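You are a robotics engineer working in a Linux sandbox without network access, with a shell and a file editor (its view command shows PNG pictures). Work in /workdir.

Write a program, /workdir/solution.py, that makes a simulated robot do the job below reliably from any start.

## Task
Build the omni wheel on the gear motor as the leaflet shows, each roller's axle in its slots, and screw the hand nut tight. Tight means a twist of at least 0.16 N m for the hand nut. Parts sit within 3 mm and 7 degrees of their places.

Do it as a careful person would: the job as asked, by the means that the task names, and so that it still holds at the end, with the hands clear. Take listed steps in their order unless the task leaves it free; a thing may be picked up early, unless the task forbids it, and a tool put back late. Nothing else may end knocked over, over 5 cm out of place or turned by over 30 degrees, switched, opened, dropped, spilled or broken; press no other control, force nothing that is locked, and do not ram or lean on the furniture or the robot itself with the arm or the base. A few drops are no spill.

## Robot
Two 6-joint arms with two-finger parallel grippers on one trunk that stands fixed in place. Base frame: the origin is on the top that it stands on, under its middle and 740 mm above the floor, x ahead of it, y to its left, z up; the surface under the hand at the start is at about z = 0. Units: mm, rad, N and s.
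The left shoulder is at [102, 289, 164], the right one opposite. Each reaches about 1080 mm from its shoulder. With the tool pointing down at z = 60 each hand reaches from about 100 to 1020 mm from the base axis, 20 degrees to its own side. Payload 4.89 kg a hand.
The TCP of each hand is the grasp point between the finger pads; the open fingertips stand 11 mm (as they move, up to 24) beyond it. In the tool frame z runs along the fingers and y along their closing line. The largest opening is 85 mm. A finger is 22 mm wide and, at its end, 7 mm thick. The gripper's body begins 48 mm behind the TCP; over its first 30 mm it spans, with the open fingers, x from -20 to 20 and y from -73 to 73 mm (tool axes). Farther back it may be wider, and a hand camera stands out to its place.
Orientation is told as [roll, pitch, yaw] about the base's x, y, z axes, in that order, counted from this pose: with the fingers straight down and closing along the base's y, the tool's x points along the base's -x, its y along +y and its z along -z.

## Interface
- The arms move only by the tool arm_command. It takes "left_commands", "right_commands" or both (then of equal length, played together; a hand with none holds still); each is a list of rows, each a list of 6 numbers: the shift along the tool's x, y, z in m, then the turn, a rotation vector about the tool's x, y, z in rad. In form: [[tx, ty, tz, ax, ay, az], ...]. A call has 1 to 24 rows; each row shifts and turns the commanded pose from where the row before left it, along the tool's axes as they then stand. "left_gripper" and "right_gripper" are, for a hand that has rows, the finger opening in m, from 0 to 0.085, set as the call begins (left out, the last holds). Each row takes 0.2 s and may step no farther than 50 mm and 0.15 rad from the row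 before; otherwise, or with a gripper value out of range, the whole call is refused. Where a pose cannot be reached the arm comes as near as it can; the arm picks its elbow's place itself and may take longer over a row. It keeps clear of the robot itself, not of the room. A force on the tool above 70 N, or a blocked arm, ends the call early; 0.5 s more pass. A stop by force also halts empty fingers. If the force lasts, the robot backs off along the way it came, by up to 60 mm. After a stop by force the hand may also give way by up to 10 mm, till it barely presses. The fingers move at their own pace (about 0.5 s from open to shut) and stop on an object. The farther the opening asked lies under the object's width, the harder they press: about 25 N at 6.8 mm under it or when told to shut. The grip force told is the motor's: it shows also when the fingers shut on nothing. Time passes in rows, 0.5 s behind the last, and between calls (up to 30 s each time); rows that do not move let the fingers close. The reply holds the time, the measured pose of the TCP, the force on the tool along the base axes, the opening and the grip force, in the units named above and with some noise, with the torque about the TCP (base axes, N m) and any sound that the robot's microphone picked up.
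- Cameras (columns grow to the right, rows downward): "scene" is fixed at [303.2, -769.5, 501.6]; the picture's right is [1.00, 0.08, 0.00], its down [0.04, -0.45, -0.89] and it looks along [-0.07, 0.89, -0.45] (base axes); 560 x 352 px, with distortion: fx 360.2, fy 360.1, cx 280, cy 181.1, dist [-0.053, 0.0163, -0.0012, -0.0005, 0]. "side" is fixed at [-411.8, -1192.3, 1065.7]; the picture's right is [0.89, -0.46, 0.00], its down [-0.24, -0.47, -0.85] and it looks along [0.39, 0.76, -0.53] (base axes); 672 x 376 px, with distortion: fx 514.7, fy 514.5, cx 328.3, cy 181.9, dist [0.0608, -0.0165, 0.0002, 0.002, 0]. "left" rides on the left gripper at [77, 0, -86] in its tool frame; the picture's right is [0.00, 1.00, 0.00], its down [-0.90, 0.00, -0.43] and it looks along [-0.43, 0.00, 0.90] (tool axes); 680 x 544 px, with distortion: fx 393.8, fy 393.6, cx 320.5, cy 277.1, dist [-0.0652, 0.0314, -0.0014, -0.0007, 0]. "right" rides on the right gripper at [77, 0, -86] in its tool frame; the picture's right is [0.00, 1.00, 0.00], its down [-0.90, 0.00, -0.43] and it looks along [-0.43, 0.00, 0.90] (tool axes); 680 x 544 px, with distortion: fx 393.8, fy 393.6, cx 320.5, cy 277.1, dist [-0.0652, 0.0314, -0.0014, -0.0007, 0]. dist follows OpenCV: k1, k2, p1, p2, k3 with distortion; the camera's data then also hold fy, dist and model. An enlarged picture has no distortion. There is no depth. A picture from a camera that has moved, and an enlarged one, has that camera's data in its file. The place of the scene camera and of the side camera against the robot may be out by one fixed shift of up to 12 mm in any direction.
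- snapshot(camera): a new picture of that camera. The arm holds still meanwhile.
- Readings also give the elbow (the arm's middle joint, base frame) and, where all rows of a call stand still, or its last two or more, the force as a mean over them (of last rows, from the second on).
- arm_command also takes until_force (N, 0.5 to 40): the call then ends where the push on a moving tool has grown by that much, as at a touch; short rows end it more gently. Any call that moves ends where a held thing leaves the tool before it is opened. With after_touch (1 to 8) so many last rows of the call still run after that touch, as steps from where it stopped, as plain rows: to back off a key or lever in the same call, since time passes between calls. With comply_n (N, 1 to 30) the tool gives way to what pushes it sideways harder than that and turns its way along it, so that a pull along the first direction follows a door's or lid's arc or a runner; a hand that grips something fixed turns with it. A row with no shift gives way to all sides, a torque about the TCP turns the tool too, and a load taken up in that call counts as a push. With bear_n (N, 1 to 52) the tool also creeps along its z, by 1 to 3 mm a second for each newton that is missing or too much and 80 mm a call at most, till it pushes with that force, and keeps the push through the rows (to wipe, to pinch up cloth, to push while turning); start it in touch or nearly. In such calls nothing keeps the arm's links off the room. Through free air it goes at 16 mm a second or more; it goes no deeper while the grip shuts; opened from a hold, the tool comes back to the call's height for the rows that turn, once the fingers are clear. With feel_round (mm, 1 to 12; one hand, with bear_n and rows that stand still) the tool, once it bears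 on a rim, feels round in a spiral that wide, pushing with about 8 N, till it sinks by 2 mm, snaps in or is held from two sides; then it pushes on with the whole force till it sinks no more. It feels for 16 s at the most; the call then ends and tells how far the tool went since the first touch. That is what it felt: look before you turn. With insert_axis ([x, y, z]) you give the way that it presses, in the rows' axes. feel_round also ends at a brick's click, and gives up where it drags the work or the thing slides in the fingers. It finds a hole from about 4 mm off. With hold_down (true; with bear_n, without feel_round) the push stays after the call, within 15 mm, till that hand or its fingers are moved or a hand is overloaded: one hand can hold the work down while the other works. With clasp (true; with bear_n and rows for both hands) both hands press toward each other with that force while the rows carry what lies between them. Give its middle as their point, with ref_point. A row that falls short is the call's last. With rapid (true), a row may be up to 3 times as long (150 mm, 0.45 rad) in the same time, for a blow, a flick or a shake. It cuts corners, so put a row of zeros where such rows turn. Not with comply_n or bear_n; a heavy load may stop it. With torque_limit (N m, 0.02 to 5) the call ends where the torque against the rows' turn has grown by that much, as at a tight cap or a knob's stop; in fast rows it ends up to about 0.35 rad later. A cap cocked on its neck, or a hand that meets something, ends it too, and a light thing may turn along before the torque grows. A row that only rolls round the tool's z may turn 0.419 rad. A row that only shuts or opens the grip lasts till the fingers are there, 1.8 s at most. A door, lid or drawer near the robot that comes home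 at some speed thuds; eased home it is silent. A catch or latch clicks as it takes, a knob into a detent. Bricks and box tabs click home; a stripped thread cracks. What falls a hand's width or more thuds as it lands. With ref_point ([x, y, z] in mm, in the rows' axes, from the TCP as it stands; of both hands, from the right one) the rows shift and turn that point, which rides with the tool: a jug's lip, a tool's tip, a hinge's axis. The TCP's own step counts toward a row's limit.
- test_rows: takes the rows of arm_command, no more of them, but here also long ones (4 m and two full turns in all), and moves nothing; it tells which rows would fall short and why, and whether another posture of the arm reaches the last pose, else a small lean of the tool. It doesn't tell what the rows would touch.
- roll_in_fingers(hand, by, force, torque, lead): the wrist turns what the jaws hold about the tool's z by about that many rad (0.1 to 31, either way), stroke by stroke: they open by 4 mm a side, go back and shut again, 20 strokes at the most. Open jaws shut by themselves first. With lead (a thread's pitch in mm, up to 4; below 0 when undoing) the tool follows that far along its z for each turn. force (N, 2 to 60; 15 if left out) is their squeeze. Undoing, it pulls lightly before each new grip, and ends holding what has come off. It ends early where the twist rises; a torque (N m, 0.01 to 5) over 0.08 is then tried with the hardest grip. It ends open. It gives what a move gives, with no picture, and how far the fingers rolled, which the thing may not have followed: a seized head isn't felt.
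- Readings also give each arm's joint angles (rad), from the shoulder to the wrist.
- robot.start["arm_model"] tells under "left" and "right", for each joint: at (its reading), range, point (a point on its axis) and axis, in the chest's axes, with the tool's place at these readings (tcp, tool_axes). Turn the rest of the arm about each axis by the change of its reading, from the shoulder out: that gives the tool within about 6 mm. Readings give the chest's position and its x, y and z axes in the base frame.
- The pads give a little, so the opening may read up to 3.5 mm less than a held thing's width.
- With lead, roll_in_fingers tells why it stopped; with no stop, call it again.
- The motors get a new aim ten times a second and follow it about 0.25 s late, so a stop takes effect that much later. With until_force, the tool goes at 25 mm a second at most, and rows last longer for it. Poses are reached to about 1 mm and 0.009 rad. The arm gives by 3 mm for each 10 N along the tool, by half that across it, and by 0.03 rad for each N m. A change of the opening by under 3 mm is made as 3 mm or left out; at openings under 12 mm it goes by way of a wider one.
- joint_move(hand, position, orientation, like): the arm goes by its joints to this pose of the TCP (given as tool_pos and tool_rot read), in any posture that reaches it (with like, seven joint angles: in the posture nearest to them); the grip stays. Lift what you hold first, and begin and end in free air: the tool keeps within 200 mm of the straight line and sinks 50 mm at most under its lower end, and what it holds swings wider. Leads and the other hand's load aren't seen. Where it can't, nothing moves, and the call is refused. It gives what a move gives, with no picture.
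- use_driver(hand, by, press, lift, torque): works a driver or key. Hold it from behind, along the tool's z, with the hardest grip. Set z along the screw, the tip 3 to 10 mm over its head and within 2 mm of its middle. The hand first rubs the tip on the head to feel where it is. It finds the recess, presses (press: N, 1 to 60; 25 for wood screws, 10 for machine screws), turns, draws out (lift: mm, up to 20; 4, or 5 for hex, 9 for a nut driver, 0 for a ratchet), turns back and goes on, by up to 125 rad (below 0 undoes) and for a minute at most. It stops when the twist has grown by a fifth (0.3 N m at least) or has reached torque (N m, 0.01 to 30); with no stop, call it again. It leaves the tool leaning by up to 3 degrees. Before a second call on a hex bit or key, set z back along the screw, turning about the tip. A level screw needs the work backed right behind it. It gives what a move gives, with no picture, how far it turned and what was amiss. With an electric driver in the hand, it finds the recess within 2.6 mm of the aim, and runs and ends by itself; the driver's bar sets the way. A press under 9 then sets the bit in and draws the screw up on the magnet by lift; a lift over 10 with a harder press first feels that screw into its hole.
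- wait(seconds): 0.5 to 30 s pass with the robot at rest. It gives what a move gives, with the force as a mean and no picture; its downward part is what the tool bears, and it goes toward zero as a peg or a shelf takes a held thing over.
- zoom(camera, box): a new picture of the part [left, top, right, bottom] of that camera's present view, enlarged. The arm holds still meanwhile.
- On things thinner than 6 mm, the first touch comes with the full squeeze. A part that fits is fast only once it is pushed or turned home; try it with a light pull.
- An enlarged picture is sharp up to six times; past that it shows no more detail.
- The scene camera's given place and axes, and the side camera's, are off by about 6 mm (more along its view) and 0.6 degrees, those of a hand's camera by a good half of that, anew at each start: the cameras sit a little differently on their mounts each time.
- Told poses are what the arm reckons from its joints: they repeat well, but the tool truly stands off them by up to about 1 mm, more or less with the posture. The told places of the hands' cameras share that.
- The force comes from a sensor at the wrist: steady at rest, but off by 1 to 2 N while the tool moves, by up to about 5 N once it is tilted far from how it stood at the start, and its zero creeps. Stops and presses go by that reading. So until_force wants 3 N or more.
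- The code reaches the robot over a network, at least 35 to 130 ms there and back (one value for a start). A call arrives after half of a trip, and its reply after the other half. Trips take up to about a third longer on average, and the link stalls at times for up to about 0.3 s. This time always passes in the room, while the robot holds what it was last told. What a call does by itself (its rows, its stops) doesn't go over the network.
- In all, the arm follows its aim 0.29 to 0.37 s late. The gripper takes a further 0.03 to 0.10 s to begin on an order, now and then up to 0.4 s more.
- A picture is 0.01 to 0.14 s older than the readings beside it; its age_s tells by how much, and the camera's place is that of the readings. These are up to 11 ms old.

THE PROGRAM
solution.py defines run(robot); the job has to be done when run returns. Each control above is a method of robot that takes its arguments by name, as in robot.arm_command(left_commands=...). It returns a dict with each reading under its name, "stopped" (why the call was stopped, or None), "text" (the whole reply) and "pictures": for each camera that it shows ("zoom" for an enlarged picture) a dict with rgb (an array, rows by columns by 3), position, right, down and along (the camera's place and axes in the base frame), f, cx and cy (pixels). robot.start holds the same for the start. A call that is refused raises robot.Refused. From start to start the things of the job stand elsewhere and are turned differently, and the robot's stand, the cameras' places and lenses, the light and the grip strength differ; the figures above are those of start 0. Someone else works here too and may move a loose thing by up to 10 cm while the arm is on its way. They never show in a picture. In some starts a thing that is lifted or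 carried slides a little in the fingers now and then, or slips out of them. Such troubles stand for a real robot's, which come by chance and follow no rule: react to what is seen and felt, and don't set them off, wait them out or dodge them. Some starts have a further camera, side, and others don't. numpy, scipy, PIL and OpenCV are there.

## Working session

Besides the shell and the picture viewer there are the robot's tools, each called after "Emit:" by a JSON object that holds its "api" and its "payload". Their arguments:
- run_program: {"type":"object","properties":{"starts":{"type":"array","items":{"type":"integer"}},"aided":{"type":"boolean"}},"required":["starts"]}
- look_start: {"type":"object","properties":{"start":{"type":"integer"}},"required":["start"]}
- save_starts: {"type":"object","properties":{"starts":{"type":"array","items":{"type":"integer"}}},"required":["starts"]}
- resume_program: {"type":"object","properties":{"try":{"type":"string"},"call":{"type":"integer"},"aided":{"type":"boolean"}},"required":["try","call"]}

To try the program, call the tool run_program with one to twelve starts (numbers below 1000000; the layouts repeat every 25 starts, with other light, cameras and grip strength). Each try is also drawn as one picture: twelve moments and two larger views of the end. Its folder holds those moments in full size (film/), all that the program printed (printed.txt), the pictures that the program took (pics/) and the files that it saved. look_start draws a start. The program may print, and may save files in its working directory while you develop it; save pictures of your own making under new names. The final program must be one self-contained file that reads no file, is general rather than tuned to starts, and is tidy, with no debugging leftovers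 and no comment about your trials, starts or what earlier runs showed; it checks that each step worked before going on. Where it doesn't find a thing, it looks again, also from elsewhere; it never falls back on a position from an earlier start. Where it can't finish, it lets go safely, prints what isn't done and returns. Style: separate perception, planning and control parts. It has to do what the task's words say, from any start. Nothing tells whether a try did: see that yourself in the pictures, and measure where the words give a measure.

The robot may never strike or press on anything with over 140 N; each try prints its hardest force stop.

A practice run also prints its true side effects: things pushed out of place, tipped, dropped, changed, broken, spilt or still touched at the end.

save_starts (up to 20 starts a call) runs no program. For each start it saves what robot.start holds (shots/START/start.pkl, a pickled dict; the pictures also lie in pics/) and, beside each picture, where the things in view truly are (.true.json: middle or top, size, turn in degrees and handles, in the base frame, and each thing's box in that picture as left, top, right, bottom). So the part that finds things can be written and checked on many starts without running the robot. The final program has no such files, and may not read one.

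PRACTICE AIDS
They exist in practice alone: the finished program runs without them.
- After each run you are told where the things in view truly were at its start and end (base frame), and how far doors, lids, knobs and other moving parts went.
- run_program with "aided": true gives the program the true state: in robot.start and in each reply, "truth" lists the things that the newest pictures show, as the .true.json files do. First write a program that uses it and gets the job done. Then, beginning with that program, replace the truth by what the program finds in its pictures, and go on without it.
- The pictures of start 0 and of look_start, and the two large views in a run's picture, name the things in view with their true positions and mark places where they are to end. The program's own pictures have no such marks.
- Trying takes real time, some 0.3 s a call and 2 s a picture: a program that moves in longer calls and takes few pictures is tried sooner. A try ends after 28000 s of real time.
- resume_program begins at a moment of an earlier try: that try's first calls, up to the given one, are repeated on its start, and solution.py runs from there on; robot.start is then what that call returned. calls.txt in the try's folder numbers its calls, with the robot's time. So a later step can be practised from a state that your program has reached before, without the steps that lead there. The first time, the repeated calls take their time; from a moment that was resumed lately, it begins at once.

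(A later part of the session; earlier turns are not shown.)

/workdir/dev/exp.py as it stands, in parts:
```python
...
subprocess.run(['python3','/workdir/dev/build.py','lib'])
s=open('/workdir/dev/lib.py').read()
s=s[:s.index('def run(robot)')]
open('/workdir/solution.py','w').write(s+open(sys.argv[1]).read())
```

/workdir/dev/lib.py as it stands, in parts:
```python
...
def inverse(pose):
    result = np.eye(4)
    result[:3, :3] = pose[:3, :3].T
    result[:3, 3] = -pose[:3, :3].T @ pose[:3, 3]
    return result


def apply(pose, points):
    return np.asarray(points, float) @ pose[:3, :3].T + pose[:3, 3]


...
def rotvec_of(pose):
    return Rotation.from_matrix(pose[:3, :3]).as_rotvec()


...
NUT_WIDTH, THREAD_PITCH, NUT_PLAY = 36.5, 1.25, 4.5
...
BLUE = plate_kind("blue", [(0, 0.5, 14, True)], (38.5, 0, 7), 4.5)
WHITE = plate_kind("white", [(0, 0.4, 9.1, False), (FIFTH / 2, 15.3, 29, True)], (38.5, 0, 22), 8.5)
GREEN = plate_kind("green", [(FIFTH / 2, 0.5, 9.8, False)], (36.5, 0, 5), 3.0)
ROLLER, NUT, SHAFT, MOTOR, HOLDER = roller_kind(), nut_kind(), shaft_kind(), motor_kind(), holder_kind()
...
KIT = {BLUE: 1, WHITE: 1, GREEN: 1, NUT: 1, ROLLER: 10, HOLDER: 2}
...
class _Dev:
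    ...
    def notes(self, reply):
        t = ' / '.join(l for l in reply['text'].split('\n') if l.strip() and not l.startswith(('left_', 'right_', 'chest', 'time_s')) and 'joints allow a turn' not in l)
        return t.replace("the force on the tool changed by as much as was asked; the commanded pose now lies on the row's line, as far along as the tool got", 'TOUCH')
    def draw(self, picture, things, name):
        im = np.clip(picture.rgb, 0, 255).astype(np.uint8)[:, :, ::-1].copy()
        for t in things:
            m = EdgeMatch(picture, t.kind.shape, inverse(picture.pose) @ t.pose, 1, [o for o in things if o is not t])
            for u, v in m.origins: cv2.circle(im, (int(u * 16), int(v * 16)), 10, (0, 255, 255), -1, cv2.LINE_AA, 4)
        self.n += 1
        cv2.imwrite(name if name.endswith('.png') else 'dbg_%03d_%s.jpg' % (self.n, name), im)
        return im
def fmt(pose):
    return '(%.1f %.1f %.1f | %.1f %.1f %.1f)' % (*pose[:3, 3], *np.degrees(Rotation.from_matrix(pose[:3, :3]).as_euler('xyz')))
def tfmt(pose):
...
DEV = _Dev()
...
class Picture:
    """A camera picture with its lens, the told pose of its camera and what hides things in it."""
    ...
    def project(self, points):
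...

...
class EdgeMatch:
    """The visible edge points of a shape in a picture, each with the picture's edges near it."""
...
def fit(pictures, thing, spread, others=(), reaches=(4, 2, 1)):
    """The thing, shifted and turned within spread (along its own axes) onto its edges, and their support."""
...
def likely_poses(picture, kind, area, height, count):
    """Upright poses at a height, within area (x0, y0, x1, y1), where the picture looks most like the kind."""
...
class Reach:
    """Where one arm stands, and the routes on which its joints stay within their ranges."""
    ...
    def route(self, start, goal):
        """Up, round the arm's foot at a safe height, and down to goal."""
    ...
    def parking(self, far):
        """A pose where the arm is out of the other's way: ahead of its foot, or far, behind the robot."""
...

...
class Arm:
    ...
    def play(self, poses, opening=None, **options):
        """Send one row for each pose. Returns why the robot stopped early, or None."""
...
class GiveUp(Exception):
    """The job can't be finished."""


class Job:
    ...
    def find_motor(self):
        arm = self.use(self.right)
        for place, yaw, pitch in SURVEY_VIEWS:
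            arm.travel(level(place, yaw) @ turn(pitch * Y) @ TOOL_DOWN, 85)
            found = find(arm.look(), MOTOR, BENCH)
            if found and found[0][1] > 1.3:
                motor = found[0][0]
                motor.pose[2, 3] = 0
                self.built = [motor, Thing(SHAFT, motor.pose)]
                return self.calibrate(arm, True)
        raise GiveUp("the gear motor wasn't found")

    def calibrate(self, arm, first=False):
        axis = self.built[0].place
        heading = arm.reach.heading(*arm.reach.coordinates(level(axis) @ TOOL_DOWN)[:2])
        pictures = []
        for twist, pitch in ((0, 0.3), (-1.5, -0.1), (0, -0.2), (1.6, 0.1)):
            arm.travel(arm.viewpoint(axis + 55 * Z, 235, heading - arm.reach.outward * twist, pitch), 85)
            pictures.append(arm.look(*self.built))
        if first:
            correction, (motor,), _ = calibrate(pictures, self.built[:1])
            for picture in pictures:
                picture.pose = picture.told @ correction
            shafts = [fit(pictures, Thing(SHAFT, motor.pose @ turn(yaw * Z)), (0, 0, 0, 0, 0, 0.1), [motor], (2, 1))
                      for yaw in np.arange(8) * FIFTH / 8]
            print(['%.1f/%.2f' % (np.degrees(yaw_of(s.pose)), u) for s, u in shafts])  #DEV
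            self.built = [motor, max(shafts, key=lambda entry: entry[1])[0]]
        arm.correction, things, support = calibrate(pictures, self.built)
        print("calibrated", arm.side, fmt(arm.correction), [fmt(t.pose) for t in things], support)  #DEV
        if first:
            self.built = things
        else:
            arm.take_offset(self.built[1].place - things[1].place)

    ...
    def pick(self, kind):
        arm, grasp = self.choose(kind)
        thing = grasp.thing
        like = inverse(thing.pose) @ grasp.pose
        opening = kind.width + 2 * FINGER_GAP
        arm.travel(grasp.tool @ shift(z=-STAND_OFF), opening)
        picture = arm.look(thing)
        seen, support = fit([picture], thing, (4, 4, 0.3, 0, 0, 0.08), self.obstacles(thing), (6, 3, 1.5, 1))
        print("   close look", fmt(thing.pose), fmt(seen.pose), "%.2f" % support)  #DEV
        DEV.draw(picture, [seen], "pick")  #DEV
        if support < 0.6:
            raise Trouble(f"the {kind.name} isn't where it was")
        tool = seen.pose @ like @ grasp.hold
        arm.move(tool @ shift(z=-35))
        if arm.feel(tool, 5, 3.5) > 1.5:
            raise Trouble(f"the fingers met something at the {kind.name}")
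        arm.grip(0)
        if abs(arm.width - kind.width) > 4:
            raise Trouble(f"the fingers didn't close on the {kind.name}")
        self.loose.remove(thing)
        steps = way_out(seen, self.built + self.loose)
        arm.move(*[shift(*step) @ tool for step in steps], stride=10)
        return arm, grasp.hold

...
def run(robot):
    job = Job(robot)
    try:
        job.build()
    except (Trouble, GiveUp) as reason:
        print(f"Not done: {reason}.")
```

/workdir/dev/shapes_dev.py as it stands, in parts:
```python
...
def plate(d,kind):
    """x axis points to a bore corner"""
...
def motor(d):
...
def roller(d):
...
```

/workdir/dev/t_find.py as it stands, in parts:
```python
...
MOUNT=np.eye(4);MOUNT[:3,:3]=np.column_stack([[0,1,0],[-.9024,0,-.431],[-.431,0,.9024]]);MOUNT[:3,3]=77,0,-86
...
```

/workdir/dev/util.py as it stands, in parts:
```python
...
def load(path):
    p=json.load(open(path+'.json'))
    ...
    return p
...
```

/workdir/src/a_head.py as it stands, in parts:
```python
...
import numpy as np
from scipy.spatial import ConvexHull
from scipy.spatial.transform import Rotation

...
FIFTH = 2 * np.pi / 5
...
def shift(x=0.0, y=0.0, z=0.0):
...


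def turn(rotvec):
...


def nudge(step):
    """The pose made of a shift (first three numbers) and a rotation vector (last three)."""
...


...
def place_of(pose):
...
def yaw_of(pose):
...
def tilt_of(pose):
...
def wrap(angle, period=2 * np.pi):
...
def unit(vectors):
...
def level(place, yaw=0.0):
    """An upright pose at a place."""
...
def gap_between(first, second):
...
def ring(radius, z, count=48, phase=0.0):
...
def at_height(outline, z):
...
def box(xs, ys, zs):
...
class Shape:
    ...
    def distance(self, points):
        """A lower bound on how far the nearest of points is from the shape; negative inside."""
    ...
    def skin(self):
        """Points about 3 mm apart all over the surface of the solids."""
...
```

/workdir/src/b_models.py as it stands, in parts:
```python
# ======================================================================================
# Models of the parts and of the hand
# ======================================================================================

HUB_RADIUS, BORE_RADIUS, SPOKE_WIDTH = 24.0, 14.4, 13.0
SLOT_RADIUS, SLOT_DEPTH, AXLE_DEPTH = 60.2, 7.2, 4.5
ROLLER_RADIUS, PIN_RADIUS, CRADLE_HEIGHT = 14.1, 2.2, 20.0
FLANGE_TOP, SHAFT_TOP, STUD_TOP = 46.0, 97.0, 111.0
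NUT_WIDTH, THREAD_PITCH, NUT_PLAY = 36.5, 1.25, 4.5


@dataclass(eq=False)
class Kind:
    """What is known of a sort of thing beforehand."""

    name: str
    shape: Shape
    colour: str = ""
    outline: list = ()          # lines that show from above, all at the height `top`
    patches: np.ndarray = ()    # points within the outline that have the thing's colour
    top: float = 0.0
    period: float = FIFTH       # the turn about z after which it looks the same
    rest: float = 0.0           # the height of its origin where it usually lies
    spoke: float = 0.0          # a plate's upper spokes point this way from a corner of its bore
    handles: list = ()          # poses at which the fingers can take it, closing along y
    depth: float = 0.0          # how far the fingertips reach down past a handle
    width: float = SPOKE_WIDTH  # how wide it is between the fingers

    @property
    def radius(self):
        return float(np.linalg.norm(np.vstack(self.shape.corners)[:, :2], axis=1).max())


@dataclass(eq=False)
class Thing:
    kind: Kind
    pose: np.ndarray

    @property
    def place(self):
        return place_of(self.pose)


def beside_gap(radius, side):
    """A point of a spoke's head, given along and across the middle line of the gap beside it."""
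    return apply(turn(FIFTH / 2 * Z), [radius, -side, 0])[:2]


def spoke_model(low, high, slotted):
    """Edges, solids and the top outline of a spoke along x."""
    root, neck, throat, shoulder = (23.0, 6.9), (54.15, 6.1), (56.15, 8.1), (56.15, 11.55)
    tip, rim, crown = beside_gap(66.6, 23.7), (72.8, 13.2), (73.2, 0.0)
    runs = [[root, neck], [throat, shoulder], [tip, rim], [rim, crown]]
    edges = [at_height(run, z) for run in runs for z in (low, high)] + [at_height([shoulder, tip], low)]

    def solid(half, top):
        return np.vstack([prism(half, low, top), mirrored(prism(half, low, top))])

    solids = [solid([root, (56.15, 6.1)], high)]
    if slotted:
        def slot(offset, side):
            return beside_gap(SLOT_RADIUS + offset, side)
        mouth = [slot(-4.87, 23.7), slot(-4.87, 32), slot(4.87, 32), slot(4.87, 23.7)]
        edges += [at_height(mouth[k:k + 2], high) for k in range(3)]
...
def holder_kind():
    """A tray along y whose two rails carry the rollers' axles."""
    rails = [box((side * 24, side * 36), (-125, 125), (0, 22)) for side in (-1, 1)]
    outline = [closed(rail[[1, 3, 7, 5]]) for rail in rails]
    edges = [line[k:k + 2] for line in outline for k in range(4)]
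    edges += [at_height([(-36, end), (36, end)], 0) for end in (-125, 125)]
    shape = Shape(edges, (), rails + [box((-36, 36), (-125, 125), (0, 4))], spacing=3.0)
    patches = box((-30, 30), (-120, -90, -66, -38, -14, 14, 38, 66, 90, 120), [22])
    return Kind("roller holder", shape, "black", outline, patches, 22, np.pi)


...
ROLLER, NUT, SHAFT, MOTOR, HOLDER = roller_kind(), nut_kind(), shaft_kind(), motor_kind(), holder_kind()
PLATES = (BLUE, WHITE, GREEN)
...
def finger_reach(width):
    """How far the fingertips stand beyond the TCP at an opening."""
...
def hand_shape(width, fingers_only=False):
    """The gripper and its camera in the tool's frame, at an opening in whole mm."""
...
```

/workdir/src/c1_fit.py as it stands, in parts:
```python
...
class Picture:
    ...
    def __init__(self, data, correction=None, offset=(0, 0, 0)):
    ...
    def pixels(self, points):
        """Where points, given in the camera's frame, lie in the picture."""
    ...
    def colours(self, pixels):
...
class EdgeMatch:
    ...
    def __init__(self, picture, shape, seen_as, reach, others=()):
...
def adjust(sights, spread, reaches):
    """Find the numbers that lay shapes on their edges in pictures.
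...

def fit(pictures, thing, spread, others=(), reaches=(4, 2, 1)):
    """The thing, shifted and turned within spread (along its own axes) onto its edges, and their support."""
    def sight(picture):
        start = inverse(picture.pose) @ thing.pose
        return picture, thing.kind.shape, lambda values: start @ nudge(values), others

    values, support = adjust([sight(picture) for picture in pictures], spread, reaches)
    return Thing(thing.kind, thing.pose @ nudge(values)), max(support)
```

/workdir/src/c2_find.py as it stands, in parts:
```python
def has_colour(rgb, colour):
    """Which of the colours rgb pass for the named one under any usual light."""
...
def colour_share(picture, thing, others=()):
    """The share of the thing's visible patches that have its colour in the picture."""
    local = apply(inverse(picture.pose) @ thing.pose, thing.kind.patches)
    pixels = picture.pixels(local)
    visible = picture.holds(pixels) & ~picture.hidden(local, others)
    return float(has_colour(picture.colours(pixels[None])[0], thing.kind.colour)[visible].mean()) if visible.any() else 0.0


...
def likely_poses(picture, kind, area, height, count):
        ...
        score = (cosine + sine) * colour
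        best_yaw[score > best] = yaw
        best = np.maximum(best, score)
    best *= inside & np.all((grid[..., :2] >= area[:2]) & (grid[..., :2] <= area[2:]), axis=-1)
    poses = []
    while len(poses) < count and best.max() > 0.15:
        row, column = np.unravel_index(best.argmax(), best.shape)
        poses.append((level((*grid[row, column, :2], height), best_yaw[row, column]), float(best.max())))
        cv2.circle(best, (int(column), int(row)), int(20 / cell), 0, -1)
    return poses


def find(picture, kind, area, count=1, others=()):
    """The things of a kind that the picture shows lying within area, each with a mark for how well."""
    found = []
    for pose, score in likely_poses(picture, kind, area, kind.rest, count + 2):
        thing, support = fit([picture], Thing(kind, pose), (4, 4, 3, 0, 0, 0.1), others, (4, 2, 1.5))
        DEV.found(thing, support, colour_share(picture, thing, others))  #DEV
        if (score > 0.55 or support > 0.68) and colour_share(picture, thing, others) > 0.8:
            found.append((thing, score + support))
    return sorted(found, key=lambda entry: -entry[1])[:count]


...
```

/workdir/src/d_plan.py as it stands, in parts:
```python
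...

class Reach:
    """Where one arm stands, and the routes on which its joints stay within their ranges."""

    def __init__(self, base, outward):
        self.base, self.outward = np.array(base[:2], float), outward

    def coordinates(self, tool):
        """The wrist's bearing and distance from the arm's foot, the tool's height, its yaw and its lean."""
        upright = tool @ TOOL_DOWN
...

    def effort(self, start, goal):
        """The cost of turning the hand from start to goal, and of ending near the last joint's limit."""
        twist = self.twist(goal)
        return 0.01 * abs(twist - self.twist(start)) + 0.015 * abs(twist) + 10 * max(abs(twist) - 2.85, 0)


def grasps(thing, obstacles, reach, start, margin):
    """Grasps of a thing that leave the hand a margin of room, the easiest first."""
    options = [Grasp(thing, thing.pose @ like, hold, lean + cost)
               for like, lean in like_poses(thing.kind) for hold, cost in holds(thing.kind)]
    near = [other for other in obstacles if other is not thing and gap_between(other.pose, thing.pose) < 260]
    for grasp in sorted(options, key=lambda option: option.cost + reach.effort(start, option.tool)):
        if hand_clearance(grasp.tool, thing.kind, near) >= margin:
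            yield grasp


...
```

```bash
cd /workdir; cat > /tmp/h.py <<'E'
import sys;sys.path.insert(0,'/workdir/dev')
from t_find import *
p=Picture(load('/workdir/runs/006_start4/pics/004_right'));p.screens=[(hand_shape(85),p.pose@inverse(MOUNT))]
pose,sc=likely_poses(p,HOLDER,(-40,-520,570,640),0,4)[0]
th,sup=fit([p],Thing(HOLDER,pose),(4,4,3,0,0,.05),reaches=(4,2,1.5));print(fmt(th.pose),sup)
im=DEV.draw(p,[th],'/workdir/v/h0.png')
px=p.project(apply(th.pose,HOLDER.shape.extent));lo=np.maximum(px.min(0)-15,0).astype(int);hi=(px.max(0)+15).astype(int)
raw=np.clip(p.rgb,0,255).astype(np.uint8)[:,:,::-1]
o=np.vstack([a[lo[1]:hi[1],lo[0]:hi[0]] for a in (raw,im)])
cv2.imwrite('/workdir/v/h.png',cv2.resize(o,None,fx=3,fy=3,interpolation=cv2.INTER_CUBIC))
E
python3 /tmp/h.py
```

```text
(189.7 -128.2 -3.7 | 0.0 0.0 172.8) 0.7758620689655172
```

View /workdir/v/h.png

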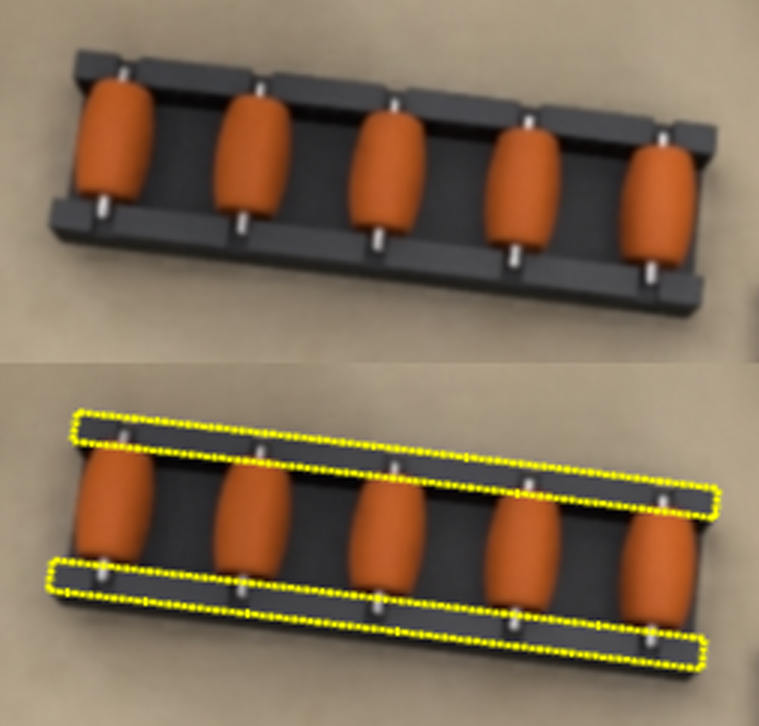

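```bash
cd /workdir; python3 - <<'E'
p='/workdir/src/b_models.py'
s=open(p).read()
s=s.replace("    edges += [at_height([(-36, end), (36, end)], 0) for end in (-125, 125)]\n","")
s=s.replace('''    @property
    def place(self):
        return place_of(self.pose)
''','''    @property
    def place(self):
        return place_of(self.pose)


@dataclass(eq=False)
class Load:
    """A thing between the fingers: its kind, and the tool's pose in its frame."""

    kind: Kind
    hold: np.ndarray

    def thing_at(self, tool):
        return Thing(self.kind, tool @ inverse(self.hold))


def clearance(shape, pose, things):
    """How near the shape at pose comes to any of the things; 10 mm stands for more."""
    corners = apply(pose, np.vstack(shape.corners))
    gap = 10.0
    for thing in things:
        other = thing.kind.shape
        local = apply(inverse(thing.pose), corners)
        if np.any(local.min(axis=0) > other.extent[-1] + gap) or np.any(local.max(axis=0) < other.extent[0] - gap):
            continue
        points = apply(inverse(pose) @ thing.pose, other.skin)
        points = points[np.all((points > shape.extent[0] - gap) & (points < shape.extent[-1] + gap), axis=1)]
        if len(points):
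            gap = min(gap, shape.distance(points), other.distance(local))
    return gap


def without(things, *left_out):
    return [thing for thing in things if thing not in left_out]
''')
open(p,'w').write(s)

p='/workdir/src/c1_fit.py'
s=open(p).read()
a=s.index('def fit(')
s=s[:a]+'''def fit(pictures, thing, spread, others=(), reaches=(4, 2, 1), about=None):
    """The thing, moved onto its edges in the pictures, and their support.

    spread is how far it may shift along and turn round the axes of the pose `about` (by default its own).
    """
    about = thing.pose if about is None else about
    own = inverse(about) @ thing.pose

    def sight(picture):
        start = inverse(picture.pose) @ about
        return picture, thing.kind.shape, lambda values: start @ nudge(values) @ own, others

    values, support = adjust([sight(picture) for picture in pictures], spread, reaches)
    return Thing(thing.kind, about @ nudge(values) @ own), max(support)


'''
open(p,'w').write(s)

p='/workdir/src/c2_find.py'
s=open(p).read()
s=s.replace("cv2.circle(best, (int(column), int(row)), int(20 / cell), 0, -1)","cv2.circle(best, (int(column), int(row)), int(max(20, kind.radius / 2) / cell), 0, -1)")
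s=s.replace('''    return float(has_colour(picture.colours(pixels[None])[0], thing.kind.colour)[visible].mean()) if visible.any() else 0.0
''','''    right = has_colour(picture.colours(pixels[None])[0], thing.kind.colour)
    return float(right[visible].mean()) if visible.any() else 0.0
''')
a=s.index('def find(')
s=s[:a]+'''def righted(thing):
    """The thing with a roller's z axis turned upward round its axle, which changes nothing else."""
    roll = np.arctan2(thing.pose[2, 1], thing.pose[2, 2]) if thing.kind is ROLLER else 0.0
    return Thing(thing.kind, thing.pose @ turn(-roll * X))


def settle(picture, thing, others, rise):
    """Fit a thing that lies about where it is given: level, or aslant where that suits its edges much better."""
    flat, support = fit([picture], thing, (4, 4, rise, 0, 0, 0.1), others, (5, 3, 1.5, 1))
    if support > 0.85 or thing.kind in (MOTOR, HOLDER):
        return flat, support
    aslant, better = fit([picture], flat, (3, 3, 5, 0.12, 0.12, 0.05), others, (5, 3, 1.5, 1))
    return (righted(aslant), better) if better > support + 0.1 else (flat, support)


def find(picture, kind, area, count=1, others=(), heights=None):
    """The things of a kind that the picture shows lying within area, each with a mark for how well."""
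    found = []
    for height in [kind.rest] if heights is None else heights:
        for pose, score in likely_poses(picture, kind, area, height, count + 2):
            if colour_share(picture, Thing(kind, pose), others) < 0.6:
                continue
            thing, support = settle(picture, Thing(kind, pose), others, 3)
            DEV.found(thing, score, support, colour_share(picture, thing, others))  #DEV
            if (score > 0.55 or support > 0.68) and colour_share(picture, thing, others) > 0.8:
                found.append((thing, score + support))
    return found


def distinct(found, count):
    """The best marked of found things of one kind, each only once."""
    things = []
    for thing, _ in sorted(found, key=lambda entry: -entry[1]):
        if len(things) < count and all(gap_between(thing.pose, other.pose) > max(24, thing.kind.radius / 2)
                                       and clearance(thing.kind.shape, thing.pose, [other]) > -5 for other in things):
            things.append(thing)
    return things


def round_about(place, radius):
    return (*(place[:2] - radius), *(place[:2] + radius))


def locate(picture, thing, others):
    """A loose thing as a close picture shows it, at or near where it is expected, or None."""
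    seen, support = settle(picture, thing, others, 1.5)
    print("   close look", fmt(thing.pose), fmt(seen.pose), "%.2f" % support)  #DEV
    if support < 0.75 or colour_share(picture, seen, others) < 0.8:
        heights = thing.kind.rest + np.array([-5, 5, 15, 25]) + max(thing.place[2] - thing.kind.rest - 15, 0)
        found = find(picture, thing.kind, round_about(thing.place, 30), 1, others, heights)
        if not found:
            return None
        seen, support = settle(picture, distinct(found, 1)[0], others, 3)
        print("   searched", fmt(seen.pose), "%.2f" % support)  #DEV
    return seen if support > 0.6 else None


def held(picture, load, tool):
    """The load as it truly sits between the fingers, where it may have slid or swung, or None."""
    pads = tool @ shift(z=finger_reach(load.kind.width) - load.kind.depth)
    expected = inverse(pads) @ load.thing_at(tool).pose
    fits = []
    for swing, along, down in itertools.product((0, 0.15, -0.15, 0.3, -0.3), (0, 6, -6), (0, 5)):
        start = Thing(load.kind, pads @ nudge((along, 0, down, 0, swing, 0)) @ expected)
        fits.append(fit([picture], start, (3, 0.8, 2.5, 0.02, 0.08, 0.03), (), (5, 3, 1.5, 1), pads))
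        if fits[-1][1] > 0.78:
            break
    thing, support = max(fits, key=lambda entry: entry[1])
    print("   held", fmt(inverse(pads) @ thing.pose @ inverse(expected)), "%.2f" % support, len(fits))  #DEV
    return Load(load.kind, inverse(thing.pose) @ tool) if support > 0.6 else None


def seated(picture, kind, seat, others):
    """The thing of a kind that the picture shows sitting properly at its seat, or None."""
    thing, support = fit([picture], Thing(kind, seat), (2, 2, 2.5, 0.04, 0.06, 0.06), others)
    miss = inverse(seat) @ righted(thing).pose
    print("   seated", kind.name, fmt(miss), "%.2f %.2f" % (support, colour_share(picture, thing, others)))  #DEV
    if kind is ROLLER:
        ends = box((-27, 27), [0], [0])
        home = np.all(np.abs(apply(miss, ends) - ends) < (3, 2.6, 3.3))
    else:
        home = np.all(np.abs(place_of(miss)) < (3, 3, 2.8)) and tilt_of(miss) < 0.06
    return thing if home and support > 0.6 and colour_share(picture, thing, others) > 0.7 else None


def lens_correction(pictures, things, others=()):
    """How the camera truly sits on its mount, from pictures of the same things taken from several sides.

    Returns that correction, the things at their refined poses and the mean support of their edges.
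    """
    def moved(index, values):
        own = values[9 + 6 * index:15 + 6 * index]
        return shift(*values[6:9]) @ things[index].pose @ nudge(own)

    def sight(picture, index):
        return (picture, things[index].kind.shape,
                lambda values: inverse(picture.told @ nudge(values)) @ moved(index, values),
                without([*things, *others], things[index]))

    spread = [3, 3, 3, 0.007, 0.007, 0.007, 6, 6, 0.3] + [0.3, 0.3, 0.3, 0, 0, 0.08] * len(things)
    sights = [sight(picture, index) for picture in pictures for index in range(len(things))]
    values, support = adjust(sights, spread, (8, 5, 3, 1.5, 1))
    return nudge(values), [Thing(t.kind, moved(k, values)) for k, t in enumerate(things)], float(np.mean(support))


def shaft_on(motor, pictures):
    """The motor's shaft, turned as the pictures show it."""
    fits = [fit(pictures, Thing(SHAFT, motor.pose @ turn(yaw * Z)), (0, 0, 0, 0, 0, 0.1), [motor], (2, 1))
            for yaw in np.arange(8) * FIFTH / 8]
    return max(fits, key=lambda entry: entry[1])[0]


'''
s=s.replace("lens_correction","camera_correction")
open(p,'w').write(s)

p='/workdir/src/d_plan.py'
s=open(p).read()
a=s.index('class Reach:');b=s.index('def grasps(')
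reach=s[a:b]
head='''# ======================================================================================
# Planning
# ======================================================================================

TOOL_DOWN = np.diag([-1.0, 1.0, -1.0, 1.0])
WRIST_HEIGHT, WRIST_OFFSET, WRIST_NEAREST = 242.0, 127.0, 225.0
TRAVEL_HEIGHT, STAND_OFF = 175.0, 85.0
FINGER_GAP = 4.0


@dataclass(eq=False)
class Grasp:
    """A way to take a thing: one of the turns that leave it looking the same, and the tool's pose after that."""

    thing: Thing
    like: np.ndarray
    hold: np.ndarray

    @property
    def tool(self):
        return self.thing.pose @ self.like @ self.hold


def hand_clearance(tool, kind, things):
    """The room that the hand has at a tool pose, holding a kind of thing or opened round it, and on its way there."""
    near = [thing for thing in things if gap_between(thing.pose, tool) < 300]
    opened = kind.width + 2 * FINGER_GAP
    stations = [(kind.width, tool)] + [(opened, tool @ shift(z=-back)) for back in (0, 12, 25, 45, STAND_OFF)]
    gap = 10.0
    for width, pose in stations + [(opened, shift(z=30) @ stations[-1][1])]:
        hand = hand_shape(round(width))
        gap = min(gap, apply(pose, np.vstack(hand.corners))[:, 2].min() + 1, clearance(hand, pose, near))
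        if gap < -1:
            break
    return gap


def like_poses(kind):
    """The turns that leave a kind of thing looking the same, each with the lean that it gives the hand."""
    if kind is not ROLLER:
        return [(turn(k * FIFTH * Z), 0.0) for k in range(5)]
    return [(turn(flip * Z) @ turn(roll * X), abs(roll))
            for flip in (0, np.pi) for roll in np.linspace(-0.48, 0.48, 9)]


def holds(kind):
    """The leans at which the fingers can take a kind of thing, each with its tool poses from deep to shallow."""
    back = finger_reach(kind.width) - kind.depth
    return [(abs(pitch), [handle @ turn(pitch * Y) @ shift(z=back + less) @ TOOL_DOWN for less in (0, 2, 3.5)])
            for handle in kind.handles for pitch in np.linspace(-0.8, 0.8, 9)]


'''
reach=reach.replace('''    def effort(self, start, goal):
        """The cost of turning the hand from start to goal, and of ending near the last joint's limit."""
        twist = self.twist(goal)
        return 0.01 * abs(twist - self.twist(start)) + 0.015 * abs(twist) + 10 * max(abs(twist) - 2.85, 0)
''','''    def effort(self, start, goal):
        """The cost of turning the hand from start to goal, and of ending near a limit of the joints."""
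        twist = self.twist(goal)
        cramped = 10 * max(abs(twist) - 2.85, 0) + 0.1 * max(WRIST_NEAREST - self.coordinates(goal)[1], 0)
        return 0.01 * abs(twist - self.twist(start)) + 0.015 * abs(twist) + cramped
''').replace("self.base","self.foot").replace("def __init__(self, base, outward)","def __init__(self, foot, outward)").replace("np.array(base[:2], float)","np.array(foot[:2], float)")
tail='''def grasps(thing, obstacles, reach, start, limit, margin):
    """Grasps of a thing that cost less than limit and leave the hand a margin of room, the easiest first."""
    options = []
    for (like, _), (pitch, depths) in itertools.product(like_poses(thing.kind), holds(thing.kind)):
        tool = thing.pose @ like @ depths[0]
        options.append((tilt_of(tool @ TOOL_DOWN) + pitch + reach.effort(start, tool), like, depths))
    for cost, like, depths in sorted(options, key=lambda option: option[0]):
        if cost > limit:
            return
        for hold in depths:
            if hand_clearance(thing.pose @ like @ hold, thing.kind, obstacles) >= margin:
                yield Grasp(thing, like, hold)
                break


def settings(load, seat, obstacles, reach, start):
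    """The like-looking turns of a seat at which the hand can set its load there, the roomiest first."""
    options = []
    for like, _ in like_poses(load.kind):
        tool = seat @ like @ load.hold
        room = hand_clearance(tool, load.kind, obstacles)
        if room > -0.5:
            options.append((tilt_of(tool @ TOOL_DOWN) + reach.effort(start, tool) + 0.2 * max(5 - room, 0), like))
    return [like for _, like in sorted(options, key=lambda option: option[0])]


def screwing_start(load, seat, reach):
    """The like-looking turn of the nut's seat that leaves the last joint the longest clockwise stroke."""
    options = [(reach.twist(seat @ like @ load.hold), like) for like, _ in like_poses(NUT)]
    return max((option for option in options if option[0] < 2.8), key=lambda option: option[0])[1]


def way_out(thing, obstacles):
    """Shifts that take a thing from where it lies into free air, sideways first if something hangs over it."""
    def room(start, end):
        return min(clearance(thing.kind.shape, shift(*step) @ thing.pose, apart)
                   for step in np.linspace(start, end, int(np.linalg.norm(end - start) / 7) + 2))

    apart = [other for other in obstacles if clearance(thing.kind.shape, thing.pose, [other]) > 0]
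    raised = 4 * Z
    steps = [raised] + [raised + aside for distance in (8, 16, 28, 45) for aside in ring(distance, 0, 12)]
    for margin in (4, 1.5):
        least = min(margin, room(raised, raised)) - 0.5
        for aside in steps:
            if room(aside + 12 * Z, aside + 110 * Z) >= margin and room(raised, aside) >= least:
                return [raised, aside, aside + 30 * Z]
    return [raised, 30 * Z]


def holder_pull(roller, loose, feet):
    """How to draw a holder along by one of its rollers if the next lies too near an arm's foot, or None."""
    for other, foot in itertools.product(without(loose, roller), feet):
        along, across, _ = apply(inverse(roller.pose), other.place)
        way, outward = -np.sign(across) * roller.pose[:3, 1] * [1, 1, 0], other.place[:2] - foot
        next_in_row = other.kind is ROLLER and abs(along) < 8 and 45 < abs(across) < 60
        if next_in_row and np.linalg.norm(outward) < 134 and unit(outward) @ way[:2] > 0.6:
            return way * min(150 - np.linalg.norm(outward), 35)
    return None


def free_spots(kind, obstacles, motor):
    """Level poses on the bare bench with room for a thing of a kind and the hand, the best first."""
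    spots = box(np.arange(240, 480 - kind.radius, 15), np.arange(-320, 480, 15), [0])
    taken = np.vstack([apply(thing.pose, thing.kind.shape.skin[::5]) for thing in obstacles])
    room = KDTree(taken[:, :2]).query(spots[:, :2])[0] - kind.radius
    order = np.argsort(0.03 * np.linalg.norm(spots - motor.place, axis=1) - np.minimum(room, 70))
    height = -kind.shape.extent[0, 2]
    return [level(spot + height * Z) for spot in spots[order[:20]]]


def roller_seats(plate):
    """The poses of the five rollers on a plate, in an order that keeps it balanced."""
    slot = shift(SLOT_RADIUS, 0, plate.kind.top - AXLE_DEPTH) @ turn(np.pi / 2 * Z)
    return [plate.pose @ turn((plate.kind.spoke + (k + 0.5) * FIFTH) * Z) @ slot for k in (0, 2, 4, 1, 3)]


def plate_seat(shaft, below):
    """The pose of a plate on the shaft, on top of the plates below and turned like them within its play."""
    yaw = yaw_of(shaft.pose)
    if below:
        yaw += np.clip(wrap(yaw_of(below[-1].pose) - yaw, FIFTH), -0.045, 0.045)
    nominal = FLANGE_TOP + sum(plate.kind.top for plate in below)
    height = (nominal + below[-1].place[2] + below[-1].kind.top) / 2 if below else nominal
    return level((*shaft.place[:2], height), yaw)


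def next_step(shaft, built):
    """The kind of part that the leaflet adds next to the things built so far, and its seat."""
    plates = [thing for thing in built if thing.kind in PLATES]
    if len(plates) == len(PLATES):
        return NUT, level((*shaft.place[:2], STUD_TOP - NUT_PLAY))
    for seat in roller_seats(plates[-1]) if plates else ():
        if all(gap_between(seat, thing.pose) > 10 for thing in built):
            return ROLLER, seat
    return PLATES[len(plates)], plate_seat(shaft, plates)


'''
open(p,'w').write(head+reach+tail)
p='/workdir/src/a_head.py'
s=open(p).read()
s=s.replace("import ConvexHull\n","import ConvexHull, KDTree\n")
open(p,'w').write(s)
E
grep -h "seated (" runs/011_start10/printed.txt runs/011_start5/printed.txt runs/011_start1/printed.txt | grep -v plate; grep -h "seat (" runs/011_start*/printed.txt | cut -c1-140; tail -4 runs/011_start10/printed.txt | cut -c1-200
```

```text
   seated (271.6 128.9 44.7 | -0.1 -0.1 -54.1) 0.85
   seated (270.4 129.0 58.8 | -0.1 0.0 18.0) 0.92
   seated (271.2 129.0 88.1 | 0.0 0.0 -54.1) 0.91
   seated (269.8 79.0 45.5 | -0.1 0.1 -53.6) 0.90
   seated (270.2 79.3 59.5 | -0.2 -0.0 18.0) 0.92
   down 1.3899210097684818 (271.3 129.1 45.4 | 0.0 0.1 -54.1) seat (270.7 129.1 46.0 | 0.0 0.0 -54.1) [-0.8  0.5  1.5] [-0.01 -0.09  0.02]
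   down 1.1159046929652214 (270.3 129.4 59.5 | -0.2 0.5 18.1) seat (270.7 129.1 60.0 | 0.0 0.0 18.2) [-0.7 -0.4  4. ] [-0.11 -0.07  0.03]
   down 1.2576782135827331 (270.7 128.9 88.3 | -0.0 0.1 -54.2) seat (270.7 129.1 89.0 | 0.0 0.0 -54.1) [-1.3 -0.8  3.9] [-0.03 -0.11  0.04]
   down 1.8654050586279323 (270.2 79.2 46.0 | -0.1 0.3 -53.8) seat (269.9 79.0 46.0 | 0.0 0.0 -53.8) [0.2 0.  0.6] [-0.02 -0.01  0.01]
   down 2.1418959376166575 (269.9 79.5 60.0 | 0.2 -0.2 18.0) seat (269.9 79.0 60.0 | 0.0 0.0 18.3) [ 0.7 -0.4 -1.8] [0.16 0.06 0.01]
   held (1.5 -0.9 -0.9 | 0.1 0.5 -0.0) 0.94 36.7
   nut ready (270.4 129.0 117.2 | -0.0 -0.1 71.9) aim [[0.9511153007465488, -0.3087919081377464, 0.005219401733054689, 269.6236492908878], [-0.30882429068535644, -0.9510906235260559, 0.007360932244259
   note: stopped in row 13 (right hand): TOUCH | at (270.0 129.5 137.3 | -0.6 0.3 162.0) [-0.7  0.   1.4] 36.7
   down 1.318495158909968 (271.1 129.5 106.3 | -0.1 -0.1 71.9) [-0.7  0.   1.4] [ 0.04 -0.18  0.  ]
```

```bash
cd /workdir; cat > src/e_control.py <<'E'
# ======================================================================================
# Control
# ======================================================================================

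GIVE_ALONG, GIVE_ACROSS = 0.3, 0.15  # mm for each N on the tool
NUT_TORQUE = 0.25                    # N m


class Trouble(Exception):
    """A step went wrong in a way that looking again and trying again may mend."""


class Arm:
    """One arm with its gripper and its camera."""

    def __init__(self, robot, side):
        self.robot, self.side = robot, side
        self.reach = Reach(robot.start["arm_model"][side]["point"][0], 1 if side == "left" else -1)
        self.offset = np.zeros(3)
        self.note(robot.start)
        self.aim = self.pose
        self.lens = Picture(robot.start["pictures"][side])
        self.mount = inverse(self.pose) @ self.lens.told
        self.correction = None
        self.load = None

    def note(self, reply):
        """Take in the readings of a reply, and return why its call was stopped, if it was."""
        self.pose = shift(*self.offset + reply[f"{self.side}_tool_pos"])
        self.pose[:3, :3] = Rotation.from_euler("xyz", reply[f"{self.side}_tool_rot"]).as_matrix() @ TOOL_DOWN[:3, :3]
        self.force = np.array(reply[f"{self.side}_wrist_force"], float)
        self.width = reply[f"{self.side}_grip_width"]
        self.torque, self.reply = reply[f"{self.side}_torque"], reply  #DEV
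        if DEV.notes(reply): print("   note:", reply["time_s"], DEV.notes(reply), "| at", tfmt(self.pose), self.force, self.torque, self.width)  #DEV
        return reply.get("stopped")

    def call(self, control, **arguments):
        try:
            return getattr(self.robot, control)(**arguments)
        except self.robot.Refused as refusal:
            raise Trouble(f"{control} was refused ({refusal})") from refusal

    def rows(self, poses):
        steps = [inverse(before) @ after for before, after in zip([self.aim] + poses, poses)]
        return {f"{self.side}_commands": [[*map(float, place_of(s) / 1000), *map(float, rotvec_of(s))] for s in steps]}

    def can_follow(self, poses):
        try:
            return "fall short" not in self.call("test_rows", **self.rows(poses))["text"]
        except Trouble:
            return False

    def play(self, poses, opening=None, **options):
        """Send one row for each pose. Returns why the robot stopped early, or None."""
        if opening is not None:
            options[f"{self.side}_gripper"] = float(np.clip(opening, 0, 85)) / 1000
        for first in range(0, len(poses), 24):
            batch, start = poses[first:first + 24], self.aim
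            stopped = self.note(self.call("arm_command", **self.rows(batch), **options))
            self.aim = batch[-1]
            if stopped:
                way = unit(place_of(self.aim) - place_of(start))
                on_line = shift(*way * (way @ (place_of(self.pose) - place_of(self.aim)))) @ self.aim
                self.aim = on_line if self.is_at(on_line, 1.5) else self.pose
                return stopped
        return None

    def straight(self, waypoints, stride=45.0):
        """Poses no more than a row apart on straight legs through the waypoints."""
        poses = []
        for start, end in zip([self.aim] + waypoints, waypoints):
            step = inverse(start) @ end
            way = np.concatenate([place_of(step), rotvec_of(step)])
            count = int(np.ceil(max(np.linalg.norm(way[:3]) / stride, np.linalg.norm(way[3:]) / 0.14) - 1e-6))
            poses += [start @ nudge(way * (k + 1) / count) for k in range(count)]
        return poses or waypoints[-1:]

    def is_at(self, goal, slack=1):
        miss = inverse(goal) @ self.pose
        return np.linalg.norm(place_of(miss)) < 1.3 * slack and np.linalg.norm(rotvec_of(miss)) < 0.013 * slack

    def grips(self, kind):
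        return abs(self.width - kind.width) < 4

    def check_load(self):
        if self.load and not self.grips(self.load.kind):
            raise Trouble(f"the {self.load.kind.name} slipped out of the fingers")

    def move(self, *waypoints, stride=45.0, opening=None):
        """Go through free air and come to rest at the last waypoint."""
        goal = waypoints[-1]
        stopped = self.play(self.straight(list(waypoints), stride) + [goal], opening)
        if not stopped and not self.is_at(goal, 1.5):
            print("   off aim", tfmt(goal), "at", tfmt(self.pose), self.force)  #DEV
            self.aim = self.pose
            if self.is_at(goal, 8):
                stopped = self.play(self.straight([goal]) + [goal])
        self.check_load()
        if stopped or not self.is_at(goal, 4):
            self.aim = self.pose
            raise Trouble(f"the {self.side} arm didn't get where it was sent ({stopped or 'out of reach'})")
        miss = inverse(self.aim) @ self.pose
        self.aim = self.aim @ nudge(0.3 * np.concatenate([place_of(miss), rotvec_of(miss)]))

    def travel(self, goal, opening=None, stride=45.0):
        self.move(*self.reach.route(self.aim, goal), opening=opening, stride=stride)

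    def feel(self, goal, force, stride):
        """Go straight and slowly to goal, and stop at a touch. Returns how far short of goal the tool stands."""
        way = unit(place_of(goal) - place_of(self.aim))
        stopped = self.play(self.straight([goal], stride) + [goal], until_force=force)
        self.check_load()
        if stopped and "as much as was asked" not in stopped:
            raise Trouble(f"the {self.side} arm was stopped ({stopped})")
        if not stopped and not self.is_at(goal, 2.5):
            self.aim = self.pose
        return float(way @ (place_of(goal) - place_of(self.pose)))

    def yielding(self):
        """The level shift by which the tool would give way to what pushes it sideways."""
        return shift(*np.clip(GIVE_ACROSS * self.force[:2], -1.5, 1.5))

    def grip(self, opening):
        self.play([self.aim] * 3, opening)
        print("   grip", opening, "->", self.width, self.reply[self.side + "_grasp_force"], self.force)  #DEV

    def open_for(self, kind):
        opening = kind.width + 2 * FINGER_GAP
        if abs(self.width - opening) > 1.5:
            self.grip(opening)

    def let_go(self):
        """Open the fingers a little and draw them back out."""
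        self.load = None
        self.grip(self.width + 2 * FINGER_GAP - 1.5)
        self.back_out()

    def back_out(self):
        self.move(self.aim @ shift(z=-20), stride=10)
        self.move(self.aim @ shift(z=20 - STAND_OFF))

    def press_and_turn(self, angle):
        """Turn the load clockwise about its axis, or back, with a light push and without pushing it sideways."""
        for _ in range(3):
            axis = self.load.thing_at(self.aim).pose
            poses = [axis @ turn(-part * Z) @ self.load.hold for part in np.linspace(0, angle / 3, 16)[1:]]
            stopped = self.play(poses + poses[-1:] * 2, bear_n=4, torque_limit=NUT_TORQUE)
            self.aim = shift(z=self.pose[2, 3] - self.aim[2, 3] - GIVE_ALONG * 3) @ self.aim
            print("   turned", tfmt(self.pose), self.force, self.torque)  #DEV
            self.check_load()
            if stopped:
                return
            self.play([self.yielding() @ self.aim] * 2)

    def load_is_fast(self):
        """Whether the load withstands a light pull upward."""
        rest, height = self.aim, self.pose[2, 3]
        self.play([shift(z=rise) @ rest for rise in (1, 2, 3, 4, 4, 4)])
        risen = self.pose[2, 3] - height
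        print("   pulled", risen, self.force)  #DEV
        self.play([shift(z=rise) @ rest for rise in (2, 1, 1)])
        self.check_load()
        return risen < 1.5

    def screw(self, way=1):
        """Roll the nut in the fingers, down (way 1) or off (-1). Returns whether the twist rose to NUT_TORQUE."""
        self.load = None
        stopped = self.note(self.call("roll_in_fingers", hand=self.side, by=25 * way, force=25,
                                      torque=NUT_TORQUE * (1 if way > 0 else 2), lead=THREAD_PITCH * way))
        self.aim = self.pose
        return bool(stopped) and "torque asked for" in stopped

    def take_offset(self, offset):
        """Count this arm's readings as shifted by offset from now on."""
        self.offset = self.offset + offset
        self.pose, self.aim = shift(*offset) @ self.pose, shift(*offset) @ self.aim

    def look(self, *things):
        """A picture from the hand's camera, enlarged round the things if there are any."""
        part = None
        if things:
            corners = np.vstack([apply(thing.pose, thing.kind.shape.skin[::7]) for thing in things])
            local = apply(inverse(self.pose @ self.mount), corners)
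            pixels = self.lens.pixels(local)
            low, high = pixels.min(axis=0), pixels.max(axis=0)
            half = self.lens.size * max((high - low + 28 * self.lens.focal / local[:, 2].mean()) / self.lens.size) / 2
            if half[0] < 0.4 * self.lens.size[0]:
                middle = np.clip((low + high) / 2, half, self.lens.size - half)
                part = [int(value) for value in (*(middle - half), *(middle + half))]
        reply = self.call("zoom", camera=self.side, box=part) if part else self.call("snapshot", camera=self.side)
        picture = Picture(reply["pictures"]["zoom" if part else self.side], self.correction, self.offset)
        picture.screens = [(hand_shape(round(self.width), True), self.pose)]
        return picture

    def view(self, target, distance, twist, pitch):
        """Go, with open fingers, to where target shows in the clear part of the picture."""
        heading = self.reach.heading(*self.reach.coordinates(level(target) @ TOOL_DOWN)[:2])
        attitude = turn((heading - self.reach.outward * twist) * Z) @ turn(pitch * Y) @ TOOL_DOWN
        ahead = apply(attitude @ self.mount, distance * unit(np.array([0, -0.2, 1])))
        self.travel(shift(*target - ahead) @ attitude, 85)


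E
cat > src/f_job.py <<'E'
# ======================================================================================
# The job
# ======================================================================================

BENCH = (-40, -520, 590, 660)
# Places and attitudes (yaw, pitch) of the right hand from which its camera sees the bench.
VIEWS = [((370, -130, 340), 0, 0.55), ((370, -170, 340), 0, 0), ((370, 260, 340), 0, 0.5), ((370, 290, 340), 0, 0)]
FURTHER_VIEWS = [((330, -330, 330), -0.8, 0.2), ((420, -360, 330), 0, 0.4), ((260, -20, 330), 1.2, 0.1),
                 ((450, 60, 330), 0, 0.1), ((400, 480, 300), 0.6, 0), ((400, 480, 300), 0, 0.5)]
MOST_TROUBLES = 25


class GiveUp(Exception):
    """The job can't be finished."""


class Cell:
    """The two arms, of which one works while the other is parked, and the record of what lies where."""

    def __init__(self, robot):
        self.left, self.right = Arm(robot, "left"), Arm(robot, "right")
        self.arm = None
        self.motor = self.shaft = None
        self.built, self.loose = [], []

    @property
    def wheel(self):
        return [self.motor, self.shaft, *self.built] if self.motor else []

    @property
    def things(self):
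        return self.wheel + self.loose

    @property
    def top_plate(self):
        return next((thing for thing in reversed(self.built) if thing.kind in PLATES), None)

    def use(self, arm):
        """Park the other arm and make this one ready to work."""
        if arm is not self.arm:
            idle = self.left if arm is self.right else self.right
            idle.travel(idle.reach.parking(False))
            if idle is self.left:
                idle.travel(idle.reach.parking(True))
            if self.arm:
                arm.travel(arm.reach.parking(False))
            self.arm = arm
        if arm.correction is None and self.motor:
            marks = [self.top_plate] if self.built else self.wheel
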